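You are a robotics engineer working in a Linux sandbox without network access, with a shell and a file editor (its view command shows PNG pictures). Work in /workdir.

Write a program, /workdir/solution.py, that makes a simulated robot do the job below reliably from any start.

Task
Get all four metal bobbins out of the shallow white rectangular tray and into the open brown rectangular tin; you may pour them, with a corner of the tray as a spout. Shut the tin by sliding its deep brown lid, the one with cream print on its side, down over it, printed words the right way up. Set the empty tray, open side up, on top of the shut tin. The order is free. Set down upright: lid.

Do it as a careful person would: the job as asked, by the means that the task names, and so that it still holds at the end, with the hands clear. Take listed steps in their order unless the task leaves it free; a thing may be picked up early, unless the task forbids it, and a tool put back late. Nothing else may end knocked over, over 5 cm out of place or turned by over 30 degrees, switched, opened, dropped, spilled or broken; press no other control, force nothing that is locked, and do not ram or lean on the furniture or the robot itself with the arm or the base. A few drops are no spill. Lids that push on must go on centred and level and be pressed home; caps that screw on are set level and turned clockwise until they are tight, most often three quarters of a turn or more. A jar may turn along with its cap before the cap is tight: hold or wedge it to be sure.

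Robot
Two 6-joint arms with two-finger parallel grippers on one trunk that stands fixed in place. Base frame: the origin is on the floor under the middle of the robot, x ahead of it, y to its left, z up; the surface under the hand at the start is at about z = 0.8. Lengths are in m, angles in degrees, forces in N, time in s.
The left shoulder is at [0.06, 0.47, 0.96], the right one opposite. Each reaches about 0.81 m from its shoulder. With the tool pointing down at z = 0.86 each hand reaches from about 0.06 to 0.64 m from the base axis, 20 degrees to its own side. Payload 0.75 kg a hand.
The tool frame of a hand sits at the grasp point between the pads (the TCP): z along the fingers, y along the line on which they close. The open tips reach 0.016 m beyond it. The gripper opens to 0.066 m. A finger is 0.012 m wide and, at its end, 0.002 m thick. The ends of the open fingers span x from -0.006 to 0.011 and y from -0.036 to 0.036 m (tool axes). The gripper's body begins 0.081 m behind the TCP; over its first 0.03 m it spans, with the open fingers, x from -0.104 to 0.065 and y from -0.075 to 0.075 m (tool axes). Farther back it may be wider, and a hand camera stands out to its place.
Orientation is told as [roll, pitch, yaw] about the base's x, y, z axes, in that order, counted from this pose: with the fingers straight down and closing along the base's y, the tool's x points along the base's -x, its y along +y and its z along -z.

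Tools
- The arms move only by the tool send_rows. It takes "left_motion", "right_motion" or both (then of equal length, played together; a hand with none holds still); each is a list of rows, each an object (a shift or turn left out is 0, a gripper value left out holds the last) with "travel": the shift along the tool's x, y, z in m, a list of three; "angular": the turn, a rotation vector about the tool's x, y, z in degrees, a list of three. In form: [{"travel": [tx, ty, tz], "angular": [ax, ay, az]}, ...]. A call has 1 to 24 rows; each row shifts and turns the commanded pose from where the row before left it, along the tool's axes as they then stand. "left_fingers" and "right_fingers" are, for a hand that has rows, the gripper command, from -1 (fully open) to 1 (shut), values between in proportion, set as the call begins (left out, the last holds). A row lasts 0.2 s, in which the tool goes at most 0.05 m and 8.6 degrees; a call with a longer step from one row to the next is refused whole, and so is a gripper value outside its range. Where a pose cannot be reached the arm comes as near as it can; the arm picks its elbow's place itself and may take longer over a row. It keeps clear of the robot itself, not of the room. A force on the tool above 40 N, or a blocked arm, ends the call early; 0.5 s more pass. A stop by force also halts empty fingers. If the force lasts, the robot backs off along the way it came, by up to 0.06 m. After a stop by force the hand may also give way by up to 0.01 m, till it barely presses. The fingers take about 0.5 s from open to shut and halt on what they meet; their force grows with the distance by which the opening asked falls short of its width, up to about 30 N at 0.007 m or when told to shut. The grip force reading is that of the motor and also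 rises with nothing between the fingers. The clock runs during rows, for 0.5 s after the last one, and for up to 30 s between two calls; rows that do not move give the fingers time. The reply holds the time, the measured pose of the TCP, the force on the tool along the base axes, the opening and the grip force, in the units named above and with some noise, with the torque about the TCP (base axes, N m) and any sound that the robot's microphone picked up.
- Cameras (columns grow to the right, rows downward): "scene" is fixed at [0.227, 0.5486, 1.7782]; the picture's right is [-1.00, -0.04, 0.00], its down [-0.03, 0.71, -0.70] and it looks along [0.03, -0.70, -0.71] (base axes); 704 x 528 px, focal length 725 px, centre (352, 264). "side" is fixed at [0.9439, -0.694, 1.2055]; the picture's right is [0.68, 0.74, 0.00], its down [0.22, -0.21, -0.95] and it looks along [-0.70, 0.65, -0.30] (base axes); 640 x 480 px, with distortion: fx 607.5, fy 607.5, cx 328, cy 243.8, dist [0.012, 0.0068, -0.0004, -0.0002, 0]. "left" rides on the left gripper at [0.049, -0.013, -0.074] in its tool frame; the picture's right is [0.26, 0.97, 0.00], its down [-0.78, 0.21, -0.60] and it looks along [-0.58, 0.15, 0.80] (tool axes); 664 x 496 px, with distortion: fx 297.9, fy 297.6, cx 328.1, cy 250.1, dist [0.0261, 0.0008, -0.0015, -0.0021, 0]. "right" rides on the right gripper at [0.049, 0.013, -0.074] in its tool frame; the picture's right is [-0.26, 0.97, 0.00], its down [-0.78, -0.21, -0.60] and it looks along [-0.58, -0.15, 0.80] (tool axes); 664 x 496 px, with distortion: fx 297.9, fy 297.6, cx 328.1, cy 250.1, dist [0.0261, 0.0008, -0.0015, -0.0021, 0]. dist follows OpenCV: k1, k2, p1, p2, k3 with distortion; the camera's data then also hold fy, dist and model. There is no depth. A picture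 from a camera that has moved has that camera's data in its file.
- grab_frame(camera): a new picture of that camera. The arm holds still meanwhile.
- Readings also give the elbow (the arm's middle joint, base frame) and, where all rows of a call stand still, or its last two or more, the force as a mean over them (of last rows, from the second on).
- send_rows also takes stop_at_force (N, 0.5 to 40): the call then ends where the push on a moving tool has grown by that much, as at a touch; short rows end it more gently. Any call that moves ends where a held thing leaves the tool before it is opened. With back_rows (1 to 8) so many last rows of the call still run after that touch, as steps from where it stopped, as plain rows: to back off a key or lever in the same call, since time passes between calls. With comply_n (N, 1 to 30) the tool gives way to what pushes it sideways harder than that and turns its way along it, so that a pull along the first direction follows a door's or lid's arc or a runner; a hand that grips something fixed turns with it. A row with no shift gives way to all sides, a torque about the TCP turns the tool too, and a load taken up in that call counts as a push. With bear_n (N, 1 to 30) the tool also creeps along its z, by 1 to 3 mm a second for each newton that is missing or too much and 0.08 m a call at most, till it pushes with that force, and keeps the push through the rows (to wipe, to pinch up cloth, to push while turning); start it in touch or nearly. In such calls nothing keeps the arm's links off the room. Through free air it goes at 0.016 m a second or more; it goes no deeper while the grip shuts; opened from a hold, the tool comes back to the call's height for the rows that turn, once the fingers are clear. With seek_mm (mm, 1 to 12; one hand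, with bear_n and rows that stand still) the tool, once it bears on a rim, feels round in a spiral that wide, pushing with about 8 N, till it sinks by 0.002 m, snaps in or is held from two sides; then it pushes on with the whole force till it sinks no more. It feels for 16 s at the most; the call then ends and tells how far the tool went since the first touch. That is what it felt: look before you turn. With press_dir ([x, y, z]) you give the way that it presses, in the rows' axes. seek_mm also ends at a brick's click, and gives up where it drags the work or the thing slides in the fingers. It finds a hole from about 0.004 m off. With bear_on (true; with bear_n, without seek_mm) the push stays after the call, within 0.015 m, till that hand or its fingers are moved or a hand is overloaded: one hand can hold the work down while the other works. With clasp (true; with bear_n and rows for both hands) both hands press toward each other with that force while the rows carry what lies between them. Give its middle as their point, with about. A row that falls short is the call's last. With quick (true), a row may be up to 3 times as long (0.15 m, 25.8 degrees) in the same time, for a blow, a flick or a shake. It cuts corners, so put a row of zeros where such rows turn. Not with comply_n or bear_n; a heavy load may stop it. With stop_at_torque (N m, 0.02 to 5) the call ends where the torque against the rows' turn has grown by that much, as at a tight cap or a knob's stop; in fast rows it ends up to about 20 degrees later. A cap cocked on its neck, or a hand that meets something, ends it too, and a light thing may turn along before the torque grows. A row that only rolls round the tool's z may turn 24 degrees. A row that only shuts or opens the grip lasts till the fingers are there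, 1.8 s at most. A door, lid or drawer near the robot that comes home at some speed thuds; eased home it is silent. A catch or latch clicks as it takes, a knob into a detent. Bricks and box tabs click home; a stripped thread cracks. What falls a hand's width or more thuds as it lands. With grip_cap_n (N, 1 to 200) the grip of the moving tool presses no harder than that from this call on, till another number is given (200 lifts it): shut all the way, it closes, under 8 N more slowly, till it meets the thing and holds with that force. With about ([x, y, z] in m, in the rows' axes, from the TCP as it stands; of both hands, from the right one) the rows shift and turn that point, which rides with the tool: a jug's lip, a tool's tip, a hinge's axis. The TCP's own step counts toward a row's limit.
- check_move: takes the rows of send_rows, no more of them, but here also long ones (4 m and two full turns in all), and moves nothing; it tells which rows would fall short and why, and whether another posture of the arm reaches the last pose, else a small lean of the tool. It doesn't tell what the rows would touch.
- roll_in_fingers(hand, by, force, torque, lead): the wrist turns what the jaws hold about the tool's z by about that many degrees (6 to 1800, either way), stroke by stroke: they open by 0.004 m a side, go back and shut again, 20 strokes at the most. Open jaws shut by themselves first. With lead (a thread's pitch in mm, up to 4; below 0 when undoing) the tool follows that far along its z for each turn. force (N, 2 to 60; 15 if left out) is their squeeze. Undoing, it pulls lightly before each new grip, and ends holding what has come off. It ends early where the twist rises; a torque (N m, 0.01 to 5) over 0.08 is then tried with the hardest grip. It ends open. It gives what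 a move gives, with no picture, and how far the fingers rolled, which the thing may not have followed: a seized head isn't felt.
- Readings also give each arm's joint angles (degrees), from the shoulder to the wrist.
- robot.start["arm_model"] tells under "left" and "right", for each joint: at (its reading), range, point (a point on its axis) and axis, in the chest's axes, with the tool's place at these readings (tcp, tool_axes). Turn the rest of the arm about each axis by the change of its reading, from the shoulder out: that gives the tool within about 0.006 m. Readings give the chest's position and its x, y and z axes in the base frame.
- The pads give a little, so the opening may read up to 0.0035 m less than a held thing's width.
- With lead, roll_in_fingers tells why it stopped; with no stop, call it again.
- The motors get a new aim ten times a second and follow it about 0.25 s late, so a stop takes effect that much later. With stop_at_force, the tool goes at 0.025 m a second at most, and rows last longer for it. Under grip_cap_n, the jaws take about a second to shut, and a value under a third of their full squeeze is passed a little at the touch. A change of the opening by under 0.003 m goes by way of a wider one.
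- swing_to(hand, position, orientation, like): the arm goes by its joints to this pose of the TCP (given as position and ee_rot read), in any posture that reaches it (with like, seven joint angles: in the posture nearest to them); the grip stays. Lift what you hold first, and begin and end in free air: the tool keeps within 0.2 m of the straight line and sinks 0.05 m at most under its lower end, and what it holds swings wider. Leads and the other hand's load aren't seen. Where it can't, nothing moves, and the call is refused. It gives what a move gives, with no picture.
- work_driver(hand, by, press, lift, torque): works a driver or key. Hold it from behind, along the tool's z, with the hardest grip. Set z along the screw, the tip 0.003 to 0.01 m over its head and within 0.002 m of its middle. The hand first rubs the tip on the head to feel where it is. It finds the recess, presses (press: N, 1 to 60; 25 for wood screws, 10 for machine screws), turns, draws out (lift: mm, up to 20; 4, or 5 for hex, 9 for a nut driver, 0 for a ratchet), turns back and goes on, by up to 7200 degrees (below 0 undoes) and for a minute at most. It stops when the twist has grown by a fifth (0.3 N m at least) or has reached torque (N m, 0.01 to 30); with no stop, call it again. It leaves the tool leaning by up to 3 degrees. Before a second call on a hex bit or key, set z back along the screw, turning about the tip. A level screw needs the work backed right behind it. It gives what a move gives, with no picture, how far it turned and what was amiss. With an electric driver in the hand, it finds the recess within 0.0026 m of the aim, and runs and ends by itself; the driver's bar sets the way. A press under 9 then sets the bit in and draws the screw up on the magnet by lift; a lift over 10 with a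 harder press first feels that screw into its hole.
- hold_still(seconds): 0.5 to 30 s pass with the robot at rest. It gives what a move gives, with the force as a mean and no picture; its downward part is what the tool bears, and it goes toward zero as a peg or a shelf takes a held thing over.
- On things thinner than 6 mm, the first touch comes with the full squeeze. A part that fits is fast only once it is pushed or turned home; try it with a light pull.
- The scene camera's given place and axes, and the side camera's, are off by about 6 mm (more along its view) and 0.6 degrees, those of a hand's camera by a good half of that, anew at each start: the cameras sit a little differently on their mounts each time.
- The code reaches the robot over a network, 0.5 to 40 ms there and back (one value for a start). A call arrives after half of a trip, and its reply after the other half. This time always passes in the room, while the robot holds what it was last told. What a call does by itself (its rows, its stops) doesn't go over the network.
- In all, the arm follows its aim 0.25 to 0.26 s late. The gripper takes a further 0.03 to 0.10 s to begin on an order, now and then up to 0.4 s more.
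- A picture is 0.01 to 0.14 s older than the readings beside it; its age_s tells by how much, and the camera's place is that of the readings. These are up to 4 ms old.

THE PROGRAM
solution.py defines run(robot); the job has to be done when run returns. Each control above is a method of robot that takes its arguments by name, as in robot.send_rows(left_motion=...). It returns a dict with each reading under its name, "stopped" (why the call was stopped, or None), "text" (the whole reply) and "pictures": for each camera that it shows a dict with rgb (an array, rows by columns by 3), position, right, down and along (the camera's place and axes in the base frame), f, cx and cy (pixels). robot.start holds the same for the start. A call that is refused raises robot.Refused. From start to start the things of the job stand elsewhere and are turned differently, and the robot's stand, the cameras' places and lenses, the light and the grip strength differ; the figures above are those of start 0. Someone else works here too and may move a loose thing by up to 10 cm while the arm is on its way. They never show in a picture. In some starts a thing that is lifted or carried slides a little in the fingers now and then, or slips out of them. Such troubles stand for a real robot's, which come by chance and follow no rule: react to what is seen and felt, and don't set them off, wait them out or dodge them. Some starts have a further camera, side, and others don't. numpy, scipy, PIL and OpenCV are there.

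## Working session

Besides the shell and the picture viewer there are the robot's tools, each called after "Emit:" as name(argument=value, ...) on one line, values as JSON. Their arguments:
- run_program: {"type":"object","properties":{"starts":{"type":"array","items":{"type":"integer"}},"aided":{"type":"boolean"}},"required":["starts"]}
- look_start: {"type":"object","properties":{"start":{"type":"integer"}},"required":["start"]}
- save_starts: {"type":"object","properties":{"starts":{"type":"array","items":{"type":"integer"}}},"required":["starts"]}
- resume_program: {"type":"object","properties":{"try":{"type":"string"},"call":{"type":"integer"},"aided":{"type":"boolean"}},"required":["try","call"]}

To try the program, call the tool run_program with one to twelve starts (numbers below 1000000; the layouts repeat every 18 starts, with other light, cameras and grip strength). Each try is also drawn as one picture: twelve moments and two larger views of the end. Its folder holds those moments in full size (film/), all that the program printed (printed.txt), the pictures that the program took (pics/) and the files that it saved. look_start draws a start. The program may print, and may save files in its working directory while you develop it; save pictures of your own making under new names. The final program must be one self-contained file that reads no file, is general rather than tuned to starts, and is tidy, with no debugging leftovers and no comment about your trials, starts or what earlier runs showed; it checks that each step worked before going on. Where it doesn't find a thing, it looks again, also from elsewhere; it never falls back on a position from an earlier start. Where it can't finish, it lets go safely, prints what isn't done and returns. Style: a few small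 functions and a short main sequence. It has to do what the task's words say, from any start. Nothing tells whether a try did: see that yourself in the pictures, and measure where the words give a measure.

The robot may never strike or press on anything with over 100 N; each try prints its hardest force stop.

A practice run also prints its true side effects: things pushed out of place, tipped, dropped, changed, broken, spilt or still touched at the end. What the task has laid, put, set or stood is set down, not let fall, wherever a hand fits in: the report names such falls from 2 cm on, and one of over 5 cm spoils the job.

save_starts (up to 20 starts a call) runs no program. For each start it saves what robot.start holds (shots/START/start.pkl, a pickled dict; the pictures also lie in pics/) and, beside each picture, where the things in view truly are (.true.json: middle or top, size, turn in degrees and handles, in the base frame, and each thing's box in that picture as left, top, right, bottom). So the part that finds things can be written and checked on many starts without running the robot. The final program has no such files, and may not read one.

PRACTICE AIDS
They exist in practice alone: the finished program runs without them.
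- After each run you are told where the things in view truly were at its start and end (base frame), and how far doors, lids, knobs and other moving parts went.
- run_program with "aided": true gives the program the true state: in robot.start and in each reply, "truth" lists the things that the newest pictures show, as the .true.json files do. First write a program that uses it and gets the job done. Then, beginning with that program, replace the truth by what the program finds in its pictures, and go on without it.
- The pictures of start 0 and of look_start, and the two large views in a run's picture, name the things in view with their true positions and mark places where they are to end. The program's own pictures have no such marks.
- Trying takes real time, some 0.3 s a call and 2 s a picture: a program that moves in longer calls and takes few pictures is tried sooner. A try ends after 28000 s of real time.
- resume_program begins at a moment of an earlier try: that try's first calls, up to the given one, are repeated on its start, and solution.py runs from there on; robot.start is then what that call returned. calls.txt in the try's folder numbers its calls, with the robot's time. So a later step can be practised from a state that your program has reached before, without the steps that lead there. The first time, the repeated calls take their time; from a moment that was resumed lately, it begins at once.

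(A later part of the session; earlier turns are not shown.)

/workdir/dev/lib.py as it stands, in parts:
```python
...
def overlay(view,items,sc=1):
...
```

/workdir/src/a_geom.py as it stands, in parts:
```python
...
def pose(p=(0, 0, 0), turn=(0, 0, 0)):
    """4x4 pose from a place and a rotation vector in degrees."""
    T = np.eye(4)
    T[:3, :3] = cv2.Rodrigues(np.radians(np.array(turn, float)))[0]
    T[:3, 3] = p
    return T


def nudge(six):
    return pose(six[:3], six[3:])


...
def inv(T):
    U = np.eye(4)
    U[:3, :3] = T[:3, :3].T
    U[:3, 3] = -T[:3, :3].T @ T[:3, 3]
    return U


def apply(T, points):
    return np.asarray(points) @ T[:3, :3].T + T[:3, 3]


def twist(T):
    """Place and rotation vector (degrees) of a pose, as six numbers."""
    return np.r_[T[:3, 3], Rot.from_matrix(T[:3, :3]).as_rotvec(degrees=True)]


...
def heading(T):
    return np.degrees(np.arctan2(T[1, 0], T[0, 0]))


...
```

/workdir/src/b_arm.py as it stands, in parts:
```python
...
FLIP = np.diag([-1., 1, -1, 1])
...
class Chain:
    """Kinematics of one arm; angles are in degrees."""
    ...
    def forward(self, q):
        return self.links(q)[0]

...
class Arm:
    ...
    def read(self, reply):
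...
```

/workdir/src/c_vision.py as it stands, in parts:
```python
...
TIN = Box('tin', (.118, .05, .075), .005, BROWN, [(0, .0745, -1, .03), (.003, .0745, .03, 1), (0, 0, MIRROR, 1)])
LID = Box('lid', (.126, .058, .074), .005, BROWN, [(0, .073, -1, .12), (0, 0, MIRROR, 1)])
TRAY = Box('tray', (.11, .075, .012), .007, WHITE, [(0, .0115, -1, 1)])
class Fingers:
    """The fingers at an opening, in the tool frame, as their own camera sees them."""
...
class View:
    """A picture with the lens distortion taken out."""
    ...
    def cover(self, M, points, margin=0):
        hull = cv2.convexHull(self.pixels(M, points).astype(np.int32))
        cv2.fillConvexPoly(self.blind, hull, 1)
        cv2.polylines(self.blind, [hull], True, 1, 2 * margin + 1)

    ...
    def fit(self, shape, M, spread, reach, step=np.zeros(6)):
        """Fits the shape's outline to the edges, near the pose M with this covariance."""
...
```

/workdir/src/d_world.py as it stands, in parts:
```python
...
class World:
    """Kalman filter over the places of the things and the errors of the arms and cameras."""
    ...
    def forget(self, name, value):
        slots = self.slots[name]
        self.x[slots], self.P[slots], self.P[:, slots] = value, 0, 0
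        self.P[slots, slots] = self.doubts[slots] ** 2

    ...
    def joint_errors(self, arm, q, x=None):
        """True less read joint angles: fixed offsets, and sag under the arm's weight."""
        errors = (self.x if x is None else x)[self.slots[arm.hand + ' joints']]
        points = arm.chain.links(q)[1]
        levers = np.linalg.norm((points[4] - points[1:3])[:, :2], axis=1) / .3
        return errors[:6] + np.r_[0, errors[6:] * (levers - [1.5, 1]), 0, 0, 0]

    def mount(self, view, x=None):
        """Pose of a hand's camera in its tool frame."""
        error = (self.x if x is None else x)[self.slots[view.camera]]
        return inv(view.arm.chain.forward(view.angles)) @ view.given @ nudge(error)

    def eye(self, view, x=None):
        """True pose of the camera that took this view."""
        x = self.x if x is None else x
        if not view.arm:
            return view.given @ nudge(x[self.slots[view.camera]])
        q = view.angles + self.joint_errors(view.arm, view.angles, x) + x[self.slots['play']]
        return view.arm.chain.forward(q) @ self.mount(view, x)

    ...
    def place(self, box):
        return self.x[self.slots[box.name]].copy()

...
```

```bash
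cd /workdir && cat src/c_vision.py src/d_world.py
```

```text
# ---------------------------------------------------------------- pictures

# Weights on log(r, g, b) that make a thing stand out from the table.
BROWN = np.float32([2, -2.6, .2])
WHITE = np.float32([-1, 0, 1.3])
DARK = np.float32([-.35, -.35, -.1])
SIDES = np.array([[1., 0, 0], [0, 1, 0], [-1, 0, 0], [0, -1, 0]])
UP = np.array([0., 0, 1])
MIRROR = .36  # a glossy wall seen flatter than this cosine mirrors the table


class Box:
    """A thing with a rounded rectangular outline; its frame is in the middle of its foot.

    Each of its lines is (inset, height, low, high): it shows while the cosine between its
    side's normal and the line of sight lies between low and high.
    """

    def __init__(self, name, size, radius, tint, lines):
        self.name, self.size, self.radius, self.tint, self.lines = name, np.array(size), radius, tint, lines
        self.corners = np.vstack([ring(size[0], size[1], radius, z) for z in (0, size[2])])
        self.sides = [(normal, normal * self.size / 2, np.cross(UP, normal),
                       abs(np.cross(UP, normal) @ self.size) / 2 - radius - .001) for normal in SIDES]

    def contour(self, eye):
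        """Points and directions of the outline that shows from this place."""
        points, ways = [], []
        for (normal, middle, way, half), (inset, z, low, high) in itertools.product(self.sides, self.lines):
            row = middle - inset * normal + z * UP + np.linspace(-half, half, int(half / .002) + 3)[:, None] * way
            facing = unit(eye - row) @ normal
            points.append(row[(facing > low) & (facing < high)])
            ways.append(np.tile(way, (len(points[-1]), 1)))
        for signs in itertools.product((1, -1), repeat=2) if self.size[2] > .03 else ():
            axis = np.r_[signs * (self.size[:2] / 2 - self.radius), 0]
            sight = unit(eye - axis - self.size / 2 * UP)
            facing = signs * sight[:2]
            if facing.prod() < 0 and facing.max() > MIRROR:
                normal = unit(np.cross(UP, sight))
                sign = np.sign(normal[:2] @ signs)
                heights = np.linspace(.004, self.size[2] - .006, 16)[:, None]
                points.append(axis + sign * self.radius * normal + heights * UP)
                ways.append(np.tile(sign * UP, (16, 1)))
        return np.vstack(points), np.vstack(ways)


TIN = Box('tin', (.118, .05, .075), .005, BROWN, [(0, .0745, -1, .03), (.003, .0745, .03, 1), (0, 0, MIRROR, 1)])
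LID = Box('lid', (.126, .058, .074), .005, BROWN, [(0, .073, -1, .12), (0, 0, MIRROR, 1)])
TRAY = Box('tray', (.11, .075, .012), .007, WHITE, [(0, .0115, -1, 1)])


class Fingers:
    """The fingers at an opening, in the tool frame, as their own camera sees them."""
    tint = DARK
    OUTLINE = np.array([[15.6, 17.6, -20], [8.3, 1.7, 16.4], [6, .1, 15.2], [-1.2, 0, 15.1], [-21.3, 5.6, -40]]) / 1000
    BLADE = np.array([[9.5, 3, 17.5], [7, -1, 16.5], [-2, -1, 16.5], [-2, 3, 16.5], [16.5, 19, -20],
                      [19, 1, -20], [-32, 7, -66], [-30, 30, -50], [17, 30, -40], [20, 5, -60]]) / 1000
    ROOT = np.array([[x, y, z] for x, z in ((18, -26), (24, -34), (28, -43), (30, -55), (0, -50))
                     for y in (3, 22)]) / 1000

    def __init__(self, width):
        self.parts, points, ways = [], [], []
        for sign in (-1, 1):
            outline, *parts = [(part + [0, width / 2, 0]) * [1, sign, 1]
                               for part in (self.OUTLINE, self.BLADE, self.ROOT)]
            self.parts += parts
            for first, count in ((0, 14), (2, 6), (3, 14)):
                way = outline[first + 1] - outline[first]
                points.append(outline[first] + way * np.linspace(.12, .88, count)[:, None])
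                ways.append(np.tile(sign * unit(way), (count, 1)))
        self.edges = np.vstack(points), np.vstack(ways)

    def contour(self, eye):
        return self.edges


def sample(image, pixels, outside=0):
    grid = pixels.reshape(len(pixels), -1, 2).astype(np.float32)
    values = cv2.remap(image, grid, None, cv2.INTER_LINEAR, borderValue=outside)
    return values.reshape(pixels.shape[:-1] + image.shape[2:])


class View:
    """A picture with the lens distortion taken out."""

    def __init__(self, camera, picture, arm=None):
        self.camera, self.arm = camera, arm
        self.angles = arm.q if arm else None
        self.given = pose(picture['position'])
        self.given[:3, :3] = Rot.from_matrix(np.c_[picture['right'], picture['down'], picture['along']]).as_matrix()
        self.focal = np.array([picture['f'], picture.get('fy', picture['f'])])
        self.centre = np.array([picture['cx'], picture['cy']]) - .5
        rgb = np.asarray(picture['rgb'])
        lens = np.c_[np.r_[np.diag(self.focal), [[0, 0]]], np.r_[self.centre, 1]]
        maps = cv2.initUndistortRectifyMap(lens, np.array(picture.get('dist', [0.] * 5)), None, lens,
                                           rgb.shape[1::-1], cv2.CV_32FC1)
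        self.rgb = np.float32(cv2.remap(rgb, *maps, cv2.INTER_CUBIC, borderMode=cv2.BORDER_REPLICATE))
        self.blind = cv2.remap(np.zeros(rgb.shape[:2], np.uint8), *maps, cv2.INTER_NEAREST, borderValue=1)

    def pixels(self, M, points):
        """Where the points of a frame M (given in the camera's frame) show."""
        points = apply(M, points)
        return points[..., :2] / np.maximum(points[..., 2:], .004) * self.focal + self.centre

    def cover(self, M, points, margin=0):
        hull = cv2.convexHull(self.pixels(M, points).astype(np.int32))
        cv2.fillConvexPoly(self.blind, hull, 1)
        cv2.polylines(self.blind, [hull], True, 1, 2 * margin + 1)

    def slopes(self, tint, blur):
        """Gradient of the tint, scaled to the height of a step."""
        level = cv2.GaussianBlur(np.log(self.rgb + 12) @ tint, (0, 0), blur)
        slopes = np.dstack([cv2.Sobel(level, -1, 1, 0), cv2.Sobel(level, -1, 0, 1)]) * (blur * 2.5 / 8)
        return slopes * (1 - self.blind[..., None])

    def outline(self, M, shape):
        """Points of the shape's outline, their pixels and the outward normals there."""
        points, ways = shape.contour(inv(M)[:3, 3])
        pixels = self.pixels(M, points)
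        along = unit(self.pixels(M, points + ways * 1e-4) - pixels)
        return points, pixels, np.c_[-along[:, 1], along[:, 0]]

    def edges(self, pixels, normals, reach, tint):
        """For each pixel: how far along its normal the best edge is, its weight, and whether it is in sight."""
        steps = np.arange(-reach - 2, reach + 2.01, .5)
        across = np.c_[-normals[:, 1], normals[:, 0]][:, None, None] * np.array([-1.5, 0, 1.5])[:, None]
        grid = pixels[:, None, None] + steps[:, None, None] * normals[:, None, None] + across
        rgb, blind = sample(self.rgb, grid).mean(2), sample(self.blind, grid, 1).max(2) > 0
        level = np.log(rgb + 12) @ tint
        jump = np.linalg.norm(rgb[:, 5:-3] - rgb[:, 3:-5], axis=2)
        contrast = jump / (np.linalg.norm(rgb[:, 4:-4], axis=2) + 40)
        merit = np.sqrt(np.clip((level[:, :-8] - level[:, 8:]) / .4, 0, 1) * np.clip(contrast / .12, 0, 1.5))
        merit *= ~(blind[:, :-8] | blind[:, 4:-4] | blind[:, 8:])
        merit[:, 1:-1] *= (jump[:, 1:-1] >= jump[:, :-2]) & (jump[:, 1:-1] > jump[:, 2:])
        merit[:, [0, -1]] = 0
        steps, rows = steps[4:-4], np.arange(len(pixels))
        best = np.maximum(np.argmax(merit * np.sqrt(jump) * np.exp(-.5 * (steps / reach) ** 2), 1), 1)
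        before, peak, after = (jump[rows, best + k] for k in (-1, 0, 1))
        offsets = steps[best] + .25 * np.clip((before - after) / np.minimum(before - 2 * peak + after, -1e-6), -1, 1)
        weights = np.minimum(merit[rows, best], 1)
        return offsets, weights * (weights > .3), ~blind[:, blind.shape[1] // 2]

    def fit(self, shape, M, spread, reach, step=np.zeros(6)):
        """Fits the shape's outline to the edges, near the pose M with this covariance."""
        prior = np.linalg.inv(spread)
        for reach in np.geomspace(reach, 2.5, 4).tolist() + [2.5]:
            T = M @ nudge(step)
            points, pixels, normals = self.outline(T, shape)
            offsets, weights, in_sight = self.edges(pixels, normals, reach, shape.tint)
            seen = apply(T, points)
            pull = normals * self.focal
            pull = np.c_[pull, -np.sum(pull * seen[:, :2], 1) / seen[:, 2]] / seen[:, 2:] @ T[:3, :3]
            J = np.c_[pull, np.radians(np.cross(points, pull))]
            change, scale = np.zeros(6), max(reach / 4, .6)
            for slack in (3, 3, 1, 1, 1, 1):
                misses = offsets - J @ change
                trust = weights / (1 + (misses / scale / slack) ** 2) ** 2 / (2 * scale) ** 2
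                information = J.T @ (trust[:, None] * J) + prior
                change = np.linalg.solve(information, J.T @ (trust * offsets) - prior @ step)
            step = step + change
        hits = np.sum((weights > 0) & (abs(misses) < .9))
        return SimpleNamespace(step=step, spread=np.linalg.inv(information), strain=step @ prior @ step,
                               share=hits / max(in_sight.sum(), .55 * len(points)))

    def scan(self, eye, box, level, xs, ys, yaws):
        """How well the box, standing at this level, matches the picture on a grid of places and yaws."""
        feet = np.stack(np.meshgrid(xs, ys, [level], indexing='ij'), -1).reshape(-1, 3)
        distance = np.linalg.norm(feet.mean(0) + box.size * UP - eye[:3, 3])
        slopes = self.slopes(box.tint, max(1.3, .7 * (xs[1] - xs[0]) * self.focal[0] / distance))
        scores = np.zeros((len(feet), len(yaws)))
        for k, yaw in enumerate(yaws):
            turn = pose(turn=(0, 0, yaw))
            for normal, middle, way, half in box.sides:
                middles = feet + apply(turn, middle)
                facing = unit(eye[:3, 3] - middles - box.size / 2 * UP) @ apply(turn, normal)
                middles[:, 2] += box.size[2] * ((facing < MIRROR) | (box is TRAY))
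                first, last = (self.pixels(inv(eye), middles + apply(turn, way) * end) for end in (-half, half))
                along = unit(last - first)
                row = first[:, None] + (last - first)[:, None] * np.linspace(0, 1, 6)[:, None]
                found = sample(slopes, np.clip(row, -9, 9999))
                scores[:, k] += np.clip(found[..., 0] * along[:, 1:] - found[..., 1] * along[:, :1], -.1, .3).mean(1)
        return scores.reshape(len(xs), len(ys), len(yaws))

    def search(self, eye, box, level, low, high, count):
        """The likeliest places (x, y, yaw) of the box between two corners of the table."""
        xs, ys = (np.arange(a, b, .007) for a, b in zip(low, high))
        yaws = np.arange(0, 180, 10)
        scores, places = self.scan(eye, box, level, xs, ys, yaws), []
        fine = np.linspace(-1, 1, 9)
        for _ in range(count):
            i, j, k = np.unravel_index(scores.argmax(), scores.shape)
            scores[max(i - 2, 0):i + 3, max(j - 2, 0):j + 3] = -1
            grid = xs[i] + .008 * fine, ys[j] + .008 * fine, yaws[k] + 9 * fine
            best = np.unravel_index(self.scan(eye, box, level, *grid).argmax(), (9, 9, 9))
            places.append(np.array([axis[n] for axis, n in zip(grid, best)]))
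        return places


# ---------------------------------------------------------------- what is known

def spreads(mm, degrees):
    return np.r_[np.ones(3) * mm / 1000, np.ones(3) * degrees]


class World:
    """Kalman filter over the places of the things and the errors of the arms and cameras."""

    def __init__(self):
        doubts = {'play': [.06, .12, .15, .2, .2, .2], 'scene': spreads([6, 6, 12], .7), 'side': spreads([6, 6, 12], .7)}
        for hand in ('left', 'right'):
            doubts[hand + ' joints'] = [.6, .8, 1, 2, 1.5, 2, 1, 1]
            doubts[hand] = spreads([4, 4, 6], .35)
        for box in (TIN, LID, TRAY):
            doubts[box.name] = [.03, .03, 15]
        ends = np.cumsum([len(doubt) for doubt in doubts.values()])
        self.slots = {name: np.arange(end - len(doubts[name]), end) for name, end in zip(doubts, ends)}
        self.doubts = np.concatenate(list(doubts.values()))
        self.x, self.P = np.zeros(ends[-1]), np.diag(self.doubts ** 2)
        self.levels = {}  # foot heights of the things that have been found

    def forget(self, name, value):
        slots = self.slots[name]
        self.x[slots], self.P[slots], self.P[:, slots] = value, 0, 0
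        self.P[slots, slots] = self.doubts[slots] ** 2

    def put(self, box, place, level=TABLE):
        self.forget(box.name, place)
        self.levels[box] = level

    def pose(self, box, x=None):
        place = (self.x if x is None else x)[self.slots[box.name]]
        return pose((*place[:2], self.levels[box]), (0, 0, place[2]))

    def joint_errors(self, arm, q, x=None):
        """True less read joint angles: fixed offsets, and sag under the arm's weight."""
        errors = (self.x if x is None else x)[self.slots[arm.hand + ' joints']]
        points = arm.chain.links(q)[1]
        levers = np.linalg.norm((points[4] - points[1:3])[:, :2], axis=1) / .3
        return errors[:6] + np.r_[0, errors[6:] * (levers - [1.5, 1]), 0, 0, 0]

    def mount(self, view, x=None):
        """Pose of a hand's camera in its tool frame."""
        error = (self.x if x is None else x)[self.slots[view.camera]]
        return inv(view.arm.chain.forward(view.angles)) @ view.given @ nudge(error)

    def eye(self, view, x=None):
        """True pose of the camera that took this view."""
        x = self.x if x is None else x
        if not view.arm:
            return view.given @ nudge(x[self.slots[view.camera]])
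        q = view.angles + self.joint_errors(view.arm, view.angles, x) + x[self.slots['play']]
        return view.arm.chain.forward(q) @ self.mount(view, x)

    def measure(self, view, shape, model, names, reach, step=np.zeros(6), floor=spreads([.25, .25, .4], [.5, .5, .15])):
        """Fits a shape whose pose in the camera is model(x); the result can be given to absorb."""
        M, H = model(self.x), np.zeros((6, len(self.x)))
        for slot in np.concatenate([self.slots[name] for name in names]):
            x = self.x.copy()
            x[slot] += self.doubts[slot] / 100
            H[:, slot] = twist(inv(M) @ model(x)) * 100 / self.doubts[slot]
        expected = H @ self.P @ H.T + np.diag(floor ** 2)
        fit = view.fit(shape, M, expected, reach, step)
        fit.gain, fit.expected = self.P @ H.T @ np.linalg.inv(expected), expected
        return fit

    def absorb(self, fit):
        self.x = self.x + fit.gain @ fit.step
        self.P = self.P - fit.gain @ (fit.expected - fit.spread) @ fit.gain.T

    def measure_box(self, view, box, place=None):
        names = [box.name, view.camera] + (['play', view.camera + ' joints'] if view.arm else [])
        step = np.zeros(6)
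        if place is not None:
            step = twist(inv(self.pose(box)) @ pose((*place[:2], self.levels[box]), (0, 0, place[2])))
            step[5] = wrap(step[5], 180)
        reach = max(5, .005 * view.focal[0] / (self.eye(view)[2, 3] - self.levels[box] - box.size[2]))
        return self.measure(view, box, lambda x: inv(self.eye(view, x)) @ self.pose(box, x), names, reach, step)

    def calibrate(self, view, fingers):
        """Finds how a hand's camera sits from the fingers in its picture, if they show clearly."""
        steps = np.arange(-15, 16) * .0006
        shifts = np.stack(np.meshgrid(steps, steps, steps[::2] * 1.7), -1).reshape(-1, 1, 3)
        M = inv(self.mount(view))
        points, _, normals = view.outline(M, fingers)
        slopes = sample(view.slopes(DARK, 2.5), view.pixels(M, points + shifts))
        shift = shifts[np.clip(-np.sum(slopes * normals, 2), 0, .4).mean(1).argmax(), 0]
        fit = self.measure(view, fingers, lambda x: inv(self.mount(view, x)), [view.camera], 4,
                           np.r_[shift, 0, 0, 0], spreads(.15, .2))
        if fit.share > .82:
            self.absorb(fit)
        return fit.share > .82

    def place(self, box):
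        return self.x[self.slots[box.name]].copy()

    def guesses(self, view, box, level, low, high, count):
        """Places in the view that look like the box, with their fits, the best first."""
        eye, found = self.eye(view), []
        for place in view.search(eye, box, level, low, high, count):
            if all(other is box or self.levels[other] != level or np.hypot(*(self.place(other) - place)[:2]) > .04
                   for other in self.levels):
                trial = copy.copy(self)
                trial.x, trial.P, trial.levels = self.x.copy(), self.P.copy(), dict(self.levels)
                trial.put(box, place, level)
                found.append((place, trial.measure_box(view, box)))
        return sorted(found, key=lambda guess: guess[1].strain / 50 - guess[1].share)

    def spot(self, view, box, near=None, radius=.13, level=None):
        """Looks for the box in a view, where it was and then around; tells whether it was seen."""
        level = level or self.levels.get(box, TABLE)
        known = self.levels.get(box) == level
        fit = self.measure_box(view, box) if known else None
        if not (known and sound(fit)):
            near = (self.place(box) if near is None else near)[:2]
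            guesses = self.guesses(view, box, level, near - radius, near + radius, 2) if radius else []
            if not guesses or not sound(guesses[0][1]):
                return False
            place = guesses[0][0]
            fit = self.measure_box(view, box, place) if known and np.hypot(*(place - self.place(box))[:2]) < .04 else None
            if fit is None or not sound(fit):
                self.put(box, place, level)
                fit = guesses[0][1]
        self.absorb(fit)
        return True


def sound(fit):
    return fit.share > .8 and fit.strain < 14
```

```bash
cd /workdir && cat src/e_cell.py dev/e5.py dev/z_log.py dev/lib.py
```

```text
# ---------------------------------------------------------------- looking and planning

AREA = np.array([[.15, -.62], [.66, .42]])  # the part of the table where things are sought
BOBBIN_RADIUS, BOBBIN_HEIGHT, FLOOR = .0105, .011, .004


def hand_points(opening):
    """Points on the fingers and on the face of the gripper's body, in the tool frame."""
    depths = np.array([0, 8, 16, 26, 36, 46, 56, 70, 85])
    outer = np.interp(depths, [0, 36, 56, 97], [2, 18, 26, 42])
    fingers = [[2.5 + x * min(3.75 + .36 * depth, 25), sign * (opening * 500 + y * thick), 16 - depth]
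               for depth, thick in zip(depths, outer) for x in (-1, 0, 1) for y in (0, 1) for sign in (-1, 1)]
    body = [[x, y, -81] for x in np.linspace(-104, 65, 9) for y in np.linspace(-75, 75, 8)]
    return np.array(fingers + body) / 1000


def gap(points, size, radius=0):
    """Distance of points from a rounded rectangle about the origin, below zero inside."""
    beyond = np.abs(points[:, :2]) - np.array(size[:2]) / 2 + radius
    return np.linalg.norm(np.maximum(beyond, 0), axis=1) + np.minimum(beyond.max(1), 0) - radius


def choose(options, what):
    """The cheapest option whose poses its arm reaches."""
    for option in sorted(options, key=lambda option: option.cost):
        if all(option.arm.solve(T, 7) is not None for T in option.poses):
            return option
    raise Trouble(f'no arm reaches {what}')


def twisting(arm, T):
    """Cost of turning the wrist away from its middle."""
    outward = arm.outward(T[:3, 3])
    return (wrap(heading(T @ FLIP) - np.degrees(np.arctan2(outward[1], outward[0]))) / 120) ** 2


def viewpoint(arm, T, target, spot):
    """The tool turned like T, placed so that the target lies at this spot of its frame."""
    return shifted(T, target - apply(T, np.array(spot) * [1, -arm.side, 1]))


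class Cell:
    """The robot with what it knows."""

    def __init__(self, robot):
        self.robot, self.world = robot, World()
        self.arms = [Arm(robot, self.world, hand) for hand in ('right', 'left')]
        self.fixed = [camera for camera in ('scene', 'side') if camera in robot.start['pictures']]
        self.out = list(self.arms)  # the arms that are not parked

    def park(self, arm):
        if arm in self.out:
            if arm.pose()[2, 3] < .96:
                arm.withdraw(-arm.pose()[:3, 2], .97 - arm.pose()[2, 3])
            arm.travel(pinching((.33, .42 * arm.side, 1.09), 0))
            self.out.remove(arm)

    def use(self, arm):
        for other in self.arms:
            if other is not arm:
                self.park(other)
        self.out = [arm]
        return arm

    def photo(self, camera):
        return View(camera, self.robot.grab_frame(camera=camera)['pictures'][camera])

    def look(self, arm):
        """A view from the arm's camera, with the fingers and their load blanked out."""
        view = View(arm.hand, self.robot.grab_frame(camera=arm.hand)['pictures'][arm.hand], arm)
        fingers = Fingers(arm.width)
        self.world.forget('play', 0)
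        if not arm.calibrated and arm.opening == OPEN:
            arm.calibrated = self.world.calibrate(view, fingers)
        M = inv(self.world.mount(view))
        for part in fingers.parts:
            view.cover(M, part)
        if arm.load:
            box, held = arm.load
            fit = view.fit(box, M @ held, np.diag([.005, .002, .005, 3, 5, 2]) ** 2, 24)
            arm.sure = fit.share > .7
            if arm.sure:
                arm.load = box, held @ nudge(fit.step)
            view.cover(M @ arm.load[1], box.corners, 4)
        return view

    def top(self, box):
        return apply(self.world.pose(box), box.size * UP)

    def overlook(self, arms, target, height=.13, turn=0):
        """Brings a camera over a target and gives its view."""
        options = []
        for arm, lean, yaw in itertools.product(arms, (0, 10, 20, 30, 40), range(-180, 180, 20)):
            outward = arm.outward(target)
            T = pinching(target, np.degrees(np.arctan2(outward[1], outward[0])) + yaw, np.cross(outward, UP) * lean)
            spot = (.015, .01, height) if not arm.load else (.005, .1, height)
            T = viewpoint(arm, T, target, spot)
            if T[2, 3] > TABLE + (.17 if arm.load else .13) and not (arm.load and lean):
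                cost = lean / 10 + abs(yaw - turn) / 30 + np.linalg.norm(target - arm.shoulder)
                options.append(SimpleNamespace(cost=cost, arm=arm, poses=[T]))
        plan = choose(options, 'a place to look from')
        self.use(plan.arm).travel(plan.poses[0])
        return self.look(plan.arm)

    def hints(self, box, level):
        """Places where the box may be: the last known, what the fixed cameras suggest, then all over."""
        if box in self.world.levels:
            yield self.world.place(box)
        for camera in self.fixed:
            for place, fit in self.world.guesses(self.photo(camera), box, level, *AREA, 5)[:2]:
                yield place
        for y in (-.2, 0, .2, -.4):
            yield np.array([.38, y])

    def locate(self, box, arms=None, level=None):
        """Finds the box with a hand's camera; gives the view that shows it."""
        level = level or self.world.levels.get(box, TABLE)
        for place in self.hints(box, level):
            for height, turn in ((.15, 0), (.2, 60)):
                try:
                    view = self.overlook(arms or self.arms, np.r_[place[:2], level + box.size[2]], height, turn)
                except Trouble:
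                    break
                if view.arm.calibrated and self.world.spot(view, box, place, level=level):
                    return view
        raise Trouble(f'the {box.name} is not to be found')

    def survey(self, box, arms=None):
        """Looks at the box from several sides, which also shows the errors of that arm."""
        arm = self.locate(box, arms).arm
        for height, turn in ((.2, -80), (.14, 80)):
            self.watch(self.overlook([arm], self.top(box), height, turn), box)
        return arm

    def watch(self, view, box=None):
        """Brings all known things up to date with a view; tells whether it shows the box."""
        seen = [other for other in sorted(self.world.levels, key=lambda other: other is not box)
                if self.world.spot(view, other, radius=.13 if other is box or not view.arm else 0)]
        return box in seen

    def clearance(self, points, but=None):
        """Least distance from the points to the table's things."""
        gaps = [1]
        for box in self.world.levels:
            if box is not but:
                local = apply(inv(self.world.pose(box)), points)
                gaps.append(np.maximum(gap(local, box.size, box.radius), local[:, 2] - box.size[2]).min())
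        return min(gaps)

HOOK = [(-14, -20, -25, 12, 5.5), (-12, -17, -10, 12, 5.5), (-10, -14, 0, 12, 5.5), (-7, -10, 5, 12, 5.5), (-4, -6, 5.5, 12, 5.5),
        (-1.5, -2.5, 5.5, 12, 5.5), (.5, .5, 5.5, 12, 5.5), (1, 1, 6, 8, 5), (1, 1, 6, 4, 4), (1, 1, 7, 1, 2), (.7, .7, 10, 0, 0),
        (0, 0, 18, 0, 0)]
def hooked(tin, signs, row):
    sx, sy = signs
    u, v, d, roll, pitch = row
    corner = np.array([-sx * .059 + sx * u / 1000, -sy * .025 + sy * v / 1000, .075 - d / 1000])
    return tin @ pose(corner) @ pose(turn=(0, -sx * pitch, 0)) @ pose(turn=(sy * roll, 0, 0)) @ pose((sx * .06, sy * .026, 0))
def run(robot):
    cell = Cell(robot); W = cell.world; R = cell.arms[0]
    cell.survey(TIN, [R]); cell.survey(LID, [R]); cell.locate(TRAY); print(W.x[W.slots['right joints']])
    cell.locate(LID, [R])
    lid = W.pose(LID); opts = []
    for flip in (0, 180):
        G = pinching(apply(lid, (0, 0, .048)), heading(lid) + flip)
        opts.append(SimpleNamespace(cost=twisting(R, G), arm=R, poses=[G]))
    G = choose(opts, 'lid').poses[0]
    R.travel(viewpoint(R, G, cell.top(LID), (.01, .005, .1))); cell.watch(cell.look(R), LID)
    G = shifted(G, (W.pose(LID) - lid)[:3, 3])
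    R.approach(G, UP, (.06, .043, .028, .014, 0)); R.grip(0); print('width', R.width)
    R.load = LID, inv(G) @ lid @ pose(apply(inv(lid), W.pose(LID)[:3, 3]) * 0); R.load = LID, inv(G) @ W.pose(LID); del W.levels[LID]
    R.withdraw(UP, .12); _ST['rel'] = 1
    rng = np.random.default_rng(1)
    for trial, (ex, ey, ez, ea) in enumerate([(0, 0, 0, 0), (2, 2, 0, 0), (-2, -2, 0, 0), (2, -2, 2, 0), (0, 0, -2, 1.5), (-2, 2, 0, -1.5), (-3, -3, 0, 0), (3.5, 3.5, 0, 0)]):
        opts = []
        for flip in (0, 180):
            T = W.pose(TIN) @ pose((0, 0, .075), (0, 0, flip)) @ inv(R.load[1])
            opts.append(SimpleNamespace(cost=twisting(R, T), arm=R, poses=[viewpoint(R, T, cell.top(TIN), (.005, .095, .115))], flip=flip))
        o = choose(opts, 'tin'); R.travel(o.poses[0]); before = R.load[1]
        print('=== trial', ex, ey, ez, ea, cell.watch(cell.look(R), TIN), R.sure, twist(inv(before) @ R.load[1]) * [1e3, 1e3, 1e3, 1, 1, 1]); cell.photo('scene')
        tin = W.pose(TIN) @ pose(turn=(0, 0, o.flip)); out = R.outward(tin[:3, 3]) @ tin[:3, :3]; signs = np.sign(out[:2]); print('signs', signs, out)
        tin = tin @ pose(np.array([ex * signs[0], ey * signs[1], ez]) / 1000, (0, 0, ea))
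        path = [hooked(tin, signs, row) @ inv(R.load[1]) for row in HOOK]
        R.travel(shifted(path[0], UP * .02))
        try:
            R.glide(path)
            R.approach(path[-1], -UP, (.012,))
        except Trouble as t: print(t)
        cell.photo('side')
        R.withdraw(UP, .08); W.put(TIN, W.place(TIN))


# ---- development only
import pickle as _pickle, time as _time, traceback as _tb
np.set_printoptions(precision=2, suppress=True, linewidth=200)
_LOG = []; _ST = {}
class _Spy:
    def __init__(s, robot): s._r = robot; s.start = robot.start; s.Refused = robot.Refused; s.n = 0; s.last = robot.start; s.truth = {}
    def __getattr__(s, name):
        f = getattr(s._r, name)
        def g(**kw):
            r = f(**kw); s.n += 1
            if 'time' in r: s.last = r
            for t in r.get('truth') or []:
                if 'size' in t: s.truth[t['name']] = t
            s.things = r.get('truth')
            if r.get('stopped'): print('   !! stopped', s.n, r['stopped'], r['text'][-400:].replace('\n', ' | '))
            return r
        return g
def _rel():
    T = _ST['spy'].truth
    if not _ST.get('rel') or 'accessory tin' not in T or 'accessory tin lid' not in T: return ''
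    a, b = T['accessory tin lid'], T['accessory tin']
    d = apply(pose(turn=(0, 0, -b['yaw'])), np.array(a['centre']) - b['centre']) * 1000
    return f"rel {d.round(1)} dyaw {wrap(a['yaw'] - b['yaw'], 180)} tilt {a['tilt']} {b['tilt']} tin {b['centre']}"
def _trace(s, goal):
    T = s.pose(); tip = s.load[1][:3, 3] if s.load else PINCH
    print(f"      g{_ST['spy'].n} z {goal[2, 3]:.3f} err", ((apply(T, tip) - apply(goal, tip)) * 1000).round(1), twist(T @ inv(goal))[3:].round(1), 'F', s.push, _rel())
Arm.trace = _trace
_spot = World.spot
def _spy_spot(s, view, box, *a, **k):
    old = s.place(box); ok = _spot(s, view, box, *a, **k)
    if ok or k.get('radius', 1):
        name = {'tin': 'accessory tin', 'lid': 'accessory tin lid', 'tray': 'bobbin tray'}[box.name]; t = _ST['spy'].truth.get(name)
        e = '' if not t else f"true err {((s.place(box)[:2] - t['centre'][:2]) * 1000).round(1)} {wrap(s.place(box)[2] - t['yaw'], 180):.1f}"
        f = s.measure_box(view, box) if box in s.levels else None
        print(f"   spot {_ST['spy'].n} {view.camera} {box.name} {ok} share {f.share if f else 0:.2f} at {s.place(box).round(3)} moved {np.hypot(*(s.place(box) - old)[:2]) * 1000:.1f}", e)
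    return ok
World.spot = _spy_spot
_view = View.__init__
def _spy_view(s, camera, picture, arm=None):
    _view(s, camera, picture, arm); w = _ST['cell'].world
    _LOG.append(dict(n=_ST['spy'].n, camera=camera, picture={k: v for k, v in picture.items() if k != 'rgb'}, jpg=cv2.imencode('.png', picture['rgb'])[1], q=arm and arm.q, width=arm and arm.width,
                     load=arm and arm.load and (arm.load[0].name, arm.load[1]), x=w.x.copy(), P=w.P.copy(), levels={b.name: l for b, l in w.levels.items()}, things=getattr(_ST['spy'], 'things', None)))
View.__init__ = _spy_view
_cell = Cell.__init__
def _spy_cell(s, robot): _cell(s, robot); _ST['cell'] = s
Cell.__init__ = _spy_cell
_run = run
def run(robot):
    _ST['spy'] = _Spy(robot); t = _time.time()
    try: _run(_ST['spy'])
    except Exception: _tb.print_exc(); print(_tb.format_exc())
    _pickle.dump(({k: v for k, v in robot.start.items() if k != 'pictures'}, _LOG), open('log.pkl', 'wb'))
    print('real', round(_time.time() - t), 'cpu', round(_time.process_time()))
import glob,pickle,json,time,sys
for f in sorted(glob.glob('/workdir/src/[a-y]_*.py')): exec(compile(open(f).read(),f,'exec'))
from PIL import Image
np.set_printoptions(precision=2,suppress=True,linewidth=200)
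NAMES={'accessory tin':TIN,'accessory tin lid':LID,'bobbin tray':TRAY}
def start_truth(i):
    T={}
    for f in glob.glob(f'/workdir/shots/{i}/pics/*.true.json'):
        for t in json.load(open(f))['things']:
            if t['name'] in NAMES: T[NAMES[t['name']].name]=np.r_[t['centre'][:2],t['yaw']]
    return T
def overlay(view,items,sc=1):
    im=cv2.resize(view.rgb.astype(np.uint8),None,fx=sc,fy=sc,interpolation=cv2.INTER_CUBIC)
    m=cv2.resize(view.blind,None,fx=sc,fy=sc,interpolation=cv2.INTER_NEAREST)>0
    im[m]=(im[m]*.7+np.array([0,0,70])).astype(np.uint8)
    for shape,M in items:
        P,uv,n=view.outline(M,shape);off,w,s=view.edges(uv,n,2.5,shape.tint)
        for u,o,ww in zip(uv,off,w):
            cv2.circle(im,tuple(np.round((np.clip(u,-99,9999)+.5)*sc*16-8).astype(int).tolist()),14,(0,255,0) if ww>0 and abs(o)<.9 else (255,0,0),-1,cv2.LINE_AA,4)
    return im
```

```bash
cd /workdir && ls runs/006_start12 runs/006_start12/pics | head -60; cat dev/t3.py; cat dev/mont.py
```

```text
runs/006_start12:
calls.txt
film
film.png
log.pkl
pics
printed.txt
solution.py

runs/006_start12/pics:
000_left.json
000_left.png
000_right.json
000_right.png
000_scene.json
000_scene.png
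000_side.json
000_side.png
001_scene.json
001_scene.png
005_right.json
005_right.png
007_right.json
007_right.png
010_right.json
010_right.png
011_scene.json
011_scene.png
013_right.json
013_right.png
016_right.json
016_right.png
019_right.json
019_right.png
020_scene.json
020_scene.png
024_left.json
024_left.png
028_right.json
028_right.png
030_right.json
030_right.png
046_right.json
046_right.png
047_scene.json
047_scene.png
063_side.json
063_side.png
070_right.json
070_right.png
071_scene.json
071_scene.png
086_side.json
086_side.png
093_right.json
093_right.png
094_scene.json
094_scene.png
111_side.json
111_side.png
exec(open('/workdir/dev/lib.py').read())
def rdq(K,r,h):
    T=pose(r[h+'_position']);T[:3,:3]=Rot.from_euler('xyz',r[h+'_ee_rot'],degrees=True).as_matrix()@FLIP[:3,:3]
    return K.inverse(T,np.array(r[h+'_joint angles'])[JOINTS])
for run in sys.argv[1:]:
    s,L=pickle.load(open(run+'/log.pkl','rb'));K=Chain(s,'right');W=World();V=[];qs=[]
    for e in L:
        if e[0]=='go' and e[1]=='right':
            q=rdq(K,e[3],'right');qc=None if q is None else K.inverse(e[2],q);qs.append(q)
        if e[0]=='snap' and e[3]=='cal':
            q=rdq(K,e[4],'right')
            if q is None: continue
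            v=View('right',e[2]['pictures']['right'],SimpleNamespace(hand='right',chain=K,q=q));v.tr={NAMES[t['name']]:np.r_[t['centre'][:2],t['yaw']] for t in e[2]['truth'] if t['name'] in NAMES};v.dir=np.sign(q-qs[-3]) if len(qs)>2 and qs[-3] is not None else q*0;V.append(v)
    W.calibrate;next(v for v in V if W.calibrate(v,Fingers(.066)));print(W.x[W.slots['right']]*[1e3,1e3,1e3,1,1,1]);PL=[]
    for v in V:
        for part in Fingers(.066).parts: v.cover(inv(W.mount(v)),part)
        W.forget('play',0);o=''
        for box in(TIN,LID):
            if box not in v.tr: continue
            tr=v.tr[box]
            p=v.search(W.eye(v),box,TABLE,tr[:2]-.03,tr[:2]+.03,1)[0]
            if box not in W.levels or np.hypot(*(W.pose(box)[:2,3]-tr[:2]))>.04: W.put(box,p)
            f=W.measure_box(v,box,p)
            if f.share>.8 and f.strain<25: W.absorb(f)
            o+=f' | {box.name} {f.share:.2f} {f.strain:5.1f} step {f.step[:3]*1e3} err {(W.x[W.slots[box.name]]-tr)[:2]*1e3}'
        print(o);PL.append(np.r_[v.dir,W.x[W.slots['play']]])
    print(W.x[W.slots['right joints']],np.sqrt(np.diag(W.P))[W.slots['right joints']],W.x[W.slots['right']]*[1e3,1e3,1e3,1,1,1])
    PL=np.array(PL)[5:];print('play sd',PL[:,6:].std(0),'corr with dir',(PL[:,:6]*PL[:,6:]).mean(0))
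import sys
from PIL import Image, ImageDraw
def mont(files,out,cols=3,scale=1.0,crop=None,labels=None):
    ims=[Image.open(f).convert('RGB') for f in files]
    if crop: ims=[i.crop(crop) for i in ims]
    ims=[i.resize((int(i.width*scale),int(i.height*scale)),Image.LANCZOS) for i in ims]
    w=max(i.width for i in ims);h=max(i.height for i in ims)
    rows=(len(ims)+cols-1)//cols
    M=Image.new('RGB',(w*cols,h*rows))
    for k,i in enumerate(ims):
        ImageDraw.Draw(i).text((3,3),labels[k] if labels else files[k][-28:],fill=(255,255,0))
        M.paste(i,((k%cols)*w,(k//cols)*h))
    M.save(out)
if __name__=='__main__':
    mont(sys.argv[4:],sys.argv[1],int(sys.argv[2]),float(sys.argv[3]))
```

```bash
cd /workdir && cat > dev/t4.py <<'EOF'
exec(open('/workdir/dev/lib.py').read())
BOX={b.name:b for b in (TIN,LID,TRAY)}
def load_log(run):
    s,L=pickle.load(open(run+'/log.pkl','rb'));K={h:Chain(s,h) for h in('left','right')}
    for e in L:
        W=World();W.x,W.P=e['x'].copy(),e['P'].copy();W.levels={BOX[n]:l for n,l in e['levels'].items()}
        pic=dict(e['picture'],rgb=cv2.imdecode(e['jpg'],1))
        arm=None if e['q'] is None else SimpleNamespace(hand=e['camera'],chain=K[e['camera']],q=e['q'])
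        e['view']=View(e['camera'],pic,arm);e['W']=W;e['arm']=arm
    return s,L
if __name__=='__main__':
    s,L=load_log(sys.argv[1]);ims=[]
    for k,e in enumerate(L):
        if e['load']:
            v,W,arm=e['view'],e['W'],e['arm'];W2=L[k+1]['W'];W.forget('play',0)
            M=inv(W.mount(v))
            for part in Fingers(e['width']).parts: v.cover(M,part)
            held=e['load'][1];fit=v.fit(LID,M@held,np.diag([.005,.002,.005,3,5,2])**2,24);held=held@nudge(fit.step)
            T=arm.chain.forward(arm.q+W2.joint_errors(arm,arm.q)+W2.x[W2.slots['play']]);lid=T@held
            tr={t['name']:t for t in e['things'] or []}
            t=tr.get('accessory tin lid')
            print(e['n'],'share %.2f'%fit.share,'sd',np.sqrt(np.diag(fit.spread))*[1e3,1e3,1e3,1,1,1],'held',twist(held@FLIP)*[1e3,1e3,1e3,1,1,1])
            print('    lid err',(apply(lid,(0,0,.037))-t['centre'])*1e3,'tilt est',twist(pose(turn=(0,0,-heading(lid)))@lid)[3:5],'true',t['tilt'],'tin err',(W2.place(TIN)[:2]-tr['accessory tin']['centre'][:2])*1e3, W2.x[W2.slots['right joints']],W2.x[W2.slots['right']]*[1e3,1e3,1e3,1,1,1])
            ims.append(overlay(v,[(LID,M@held),(TIN,inv(W2.eye(v))@W2.pose(TIN))],2))
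    Image.fromarray(ims[0]).save('pics/t4.png')
    print(t)
EOF
python3 dev/t4.py runs/006_start12
```

```text
37 share 0.97 sd [0.2  0.63 0.15 0.55 0.17 0.11] held [ 1.84 -0.9  63.52  0.25  0.37 -0.17]
    lid err [-2.17  0.72 -1.47] tilt est [-0.05  0.05] true 1 tin err [-3.24 -0.21] [-0.02  0.16  0.23  0.93  0.06 -1.11  0.46 -0.03] [ 2.17 -3.1  -6.34 -0.04  0.09 -0.19]
58 share 0.79 sd [0.2  1.57 0.4  1.42 0.17 0.1 ] held [ 1.83 -0.86 60.01  1.01  0.25 -0.27]
    lid err [-2.01  1.04 -1.21] tilt est [-1.03 -0.27] true 4 tin err [-5.92 -0.47] [-0.03  0.16  0.23  0.91  0.07 -1.1   0.46 -0.03] [ 2.17 -3.11 -6.35 -0.05  0.09 -0.19]
78 share 0.93 sd [0.25 0.63 0.15 0.57 0.16 0.1 ] held [ 1.66 -3.28 60.64  2.71 -0.06 -0.18]
    lid err [-2.5   0.47 -1.9 ] tilt est [-1.94 -0.31] true 2 tin err [-4.78 -0.97] [-0.04  0.15  0.24  0.88  0.05 -1.1   0.46 -0.03] [ 2.16 -3.12 -6.35 -0.06  0.1  -0.18]
100 share 0.98 sd [0.19 0.66 0.13 0.6  0.16 0.1 ] held [ 1.91 -3.35 60.88  2.68  0.66 -0.2 ]
    lid err [-2.98 -0.37 -1.71] tilt est [-0.4   0.46] true 1 tin err [-5.57 -1.77] [-0.04  0.16  0.23  0.88  0.08 -1.1   0.46 -0.03] [ 2.17 -3.13 -6.35 -0.07  0.09 -0.19]
121 share 0.94 sd [0.22 0.71 0.15 0.65 0.18 0.1 ] held [ 0.64 -3.07 60.08  2.16 -0.48  0.11]
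    lid err [-2.99 -0.38 -1.42] tilt est [ 0.22 -1.28] true 2 tin err [-4.73 -1.8 ] [-0.03  0.16  0.23  0.86  0.06 -1.1   0.46 -0.03] [ 2.16 -3.14 -6.35 -0.07  0.1  -0.18]
143 share 0.95 sd [0.23 0.7  0.14 0.63 0.18 0.1 ] held [ 1.14 -2.84 60.48  2.05 -0.42  0.14]
    lid err [-2.67 -0.16 -1.79] tilt est [-0.17 -0.21] true 1 tin err [-4.4  -1.11] [-0.04  0.16  0.23  0.84  0.07 -1.09  0.46 -0.03] [ 2.15 -3.16 -6.35 -0.08  0.1  -0.18]
164 share 0.87 sd [0.21 0.84 0.19 0.75 0.17 0.09] held [ 0.41 -1.81 58.34  0.58 -0.92 -0.06]
    lid err [-3.2  -0.24 -1.79] tilt est [ 1.3 -0.5] true 3 tin err [-4.94 -1.72] [-0.03  0.15  0.24  0.83  0.06 -1.09  0.47 -0.03] [ 2.15 -3.16 -6.35 -0.08  0.1  -0.18]
186 share 0.90 sd [0.21 0.69 0.16 0.62 0.17 0.1 ] held [ 2.44 -1.34 57.76  0.13  0.77 -0.  ]
    lid err [-2.66 -0.33 -1.79] tilt est [0.2 1.7] true 3 tin err [-5.41 -2.2 ] [-0.03  0.15  0.24  0.83  0.07 -1.08  0.47 -0.03] [ 2.15 -3.17 -6.35 -0.09  0.1  -0.18]
{'name': 'accessory tin lid', 'centre': [0.313, -0.136, 0.968], 'size': [0.126, 0.058, 0.074], 'yaw': -45.0, 'tilt': 3, 'foot_top_z': [0.928, 1.009]}
```

View /workdir/pics/t4.png

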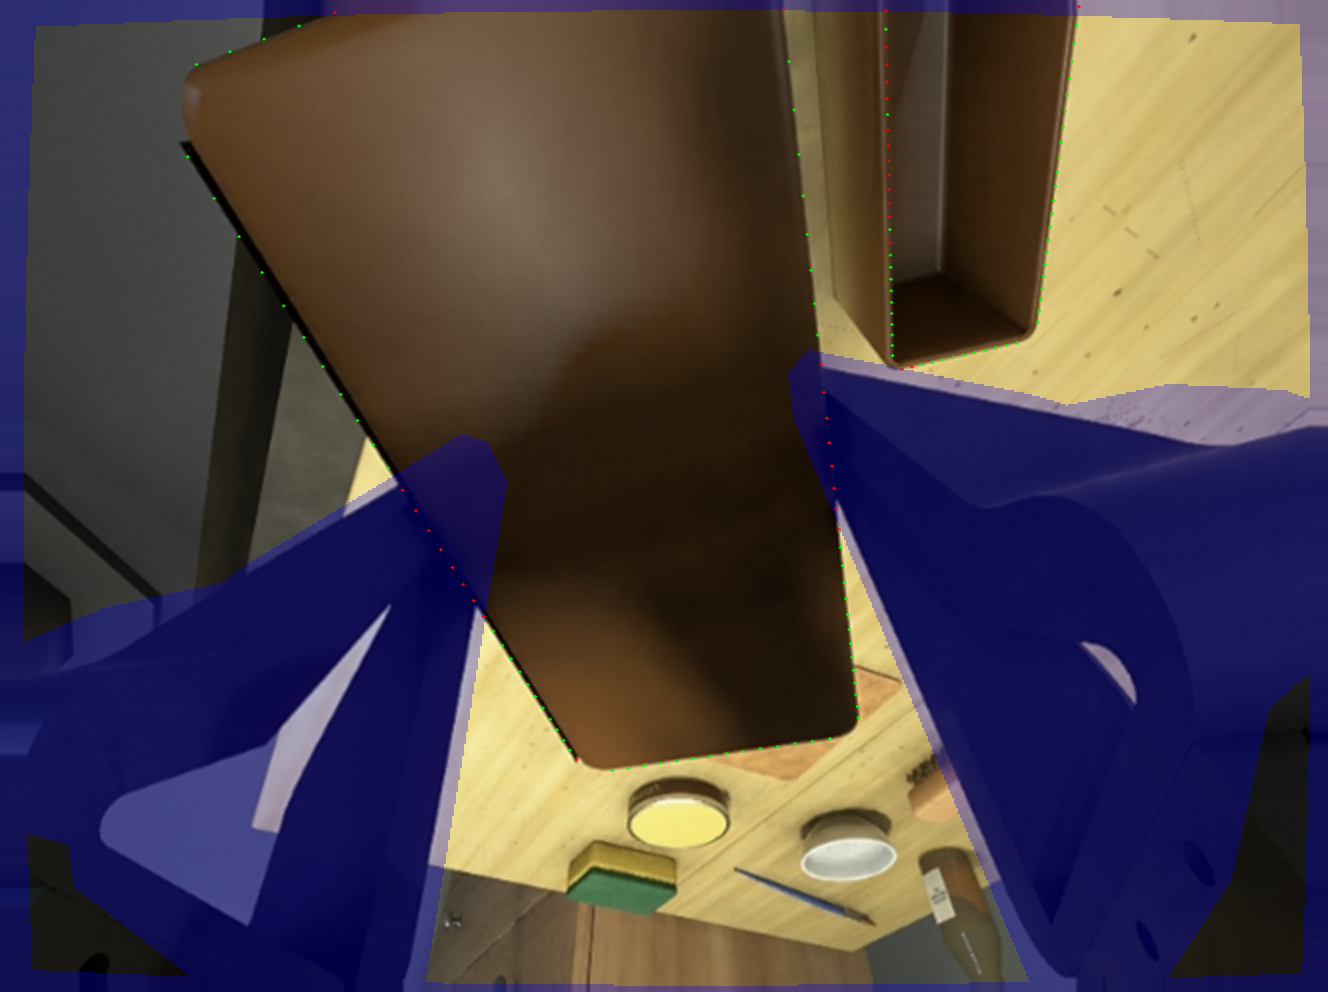

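View /workdir/runs/006_start12/pics/024_left.png

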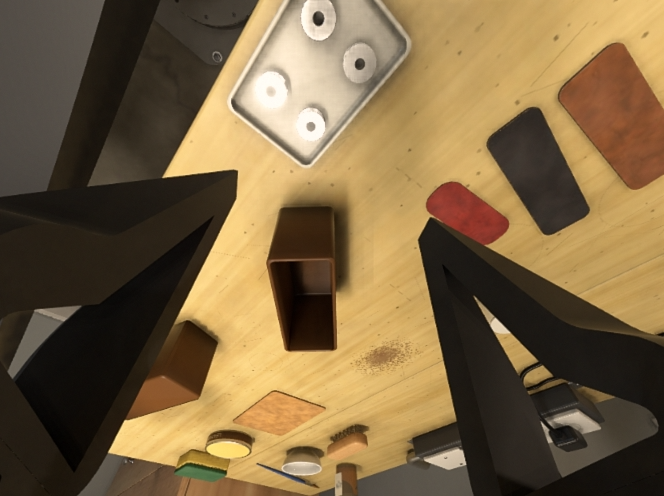

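```bash
cd /workdir && python3 - <<'EOF'
import json
print(json.dumps(json.load(open('shots/12/pics/000_scene.true.json')))[:3000])
EOF
tail -5 runs/006_start12/calls.txt; ls dev pics | head -80
```

```text
{"time_s": 0.0, "things": [{"name": "full bobbin", "centre": [0.263, 0.085, 0.809], "size": [0.021, 0.021, 0.011], "yaw": -90.0, "tilt": 0, "foot_top_z": [0.804, 0.815], "box": [455, 438, 477, 461]}, {"name": "accessory tin", "centre": [0.379, -0.069, 0.837], "size": [0.118, 0.05, 0.075], "yaw": 133.0, "tilt": 0, "foot_top_z": [0.8, 0.875], "box": [211, 382, 337, 479]}, {"name": "empty bobbin", "centre": [0.263, 0.035, 0.809], "size": [0.021, 0.021, 0.011], "yaw": -90.0, "tilt": 0, "foot_top_z": [0.804, 0.815], "box": [414, 417, 435, 439]}, {"name": "empty bobbin", "centre": [0.297, 0.035, 0.809], "size": [0.021, 0.021, 0.011], "yaw": -90.0, "tilt": 0, "foot_top_z": [0.804, 0.815], "box": [396, 436, 417, 459]}, {"name": "full bobbin", "centre": [0.297, 0.085, 0.809], "size": [0.021, 0.021, 0.011], "yaw": -90.0, "tilt": 0, "foot_top_z": [0.804, 0.815], "box": [438, 458, 460, 482]}, {"name": "accessory tin lid", "centre": [0.333, -0.317, 0.837], "size": [0.126, 0.058, 0.074], "yaw": 69.0, "tilt": 0, "foot_top_z": [0.8, 0.874], "box": [104, 264, 191, 378]}, {"name": "bobbin tray", "centre": [0.28, 0.06, 0.806], "size": [0.11, 0.075, 0.012], "yaw": -90.0, "tilt": 0, "foot_top_z": [0.8, 0.812], "box": [374, 406, 499, 500]}, {"name": "leather tab", "centre": [0.46, 0.065, 0.801], "size": [0.036, 0.09, 0.002], "yaw": -83.0, "tilt": 0, "foot_top_z": [0.8, 0.802]}, {"name": "leather strap", "centre": [0.475, 0.125, 0.801], "size": [0.04, 0.13, 0.003], "yaw": -95.0, "tilt": 0, "foot_top_z": [0.8, 0.803]}, {"name": "leather strap", "centre": [0.48, 0.185, 0.801], "size": [0.04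, 0.13, 0.003], "yaw": -86.0, "tilt": 0, "foot_top_z": [0.8, 0.803]}, {"name": "heavy thread spool", "centre": [0.57, 0.025, 0.822], "size": [0.038, 0.038, 0.044], "yaw": -90.0, "tilt": 0, "foot_top_z": [0.8, 0.844]}]}
202 232.4 s grab_frame
203 233.4 s send_rows
204 234.5 s send_rows
205 235.9 s send_rows
206 236.8 s send_rows
dev:
a1.py
a2.py
a3.py
a4.py
a5.py
a6.py
a7.py
a8.py
e2.py
e3.py
e4.py
e5.py
explib.py
kin.py
lag.py
lib.py
ls.py
mont.py
t1.py
t2.py
t3.py
t4.py
t5.py
v2.py
vis.py
xl.py
z_log.py

pics:
t4.png
```

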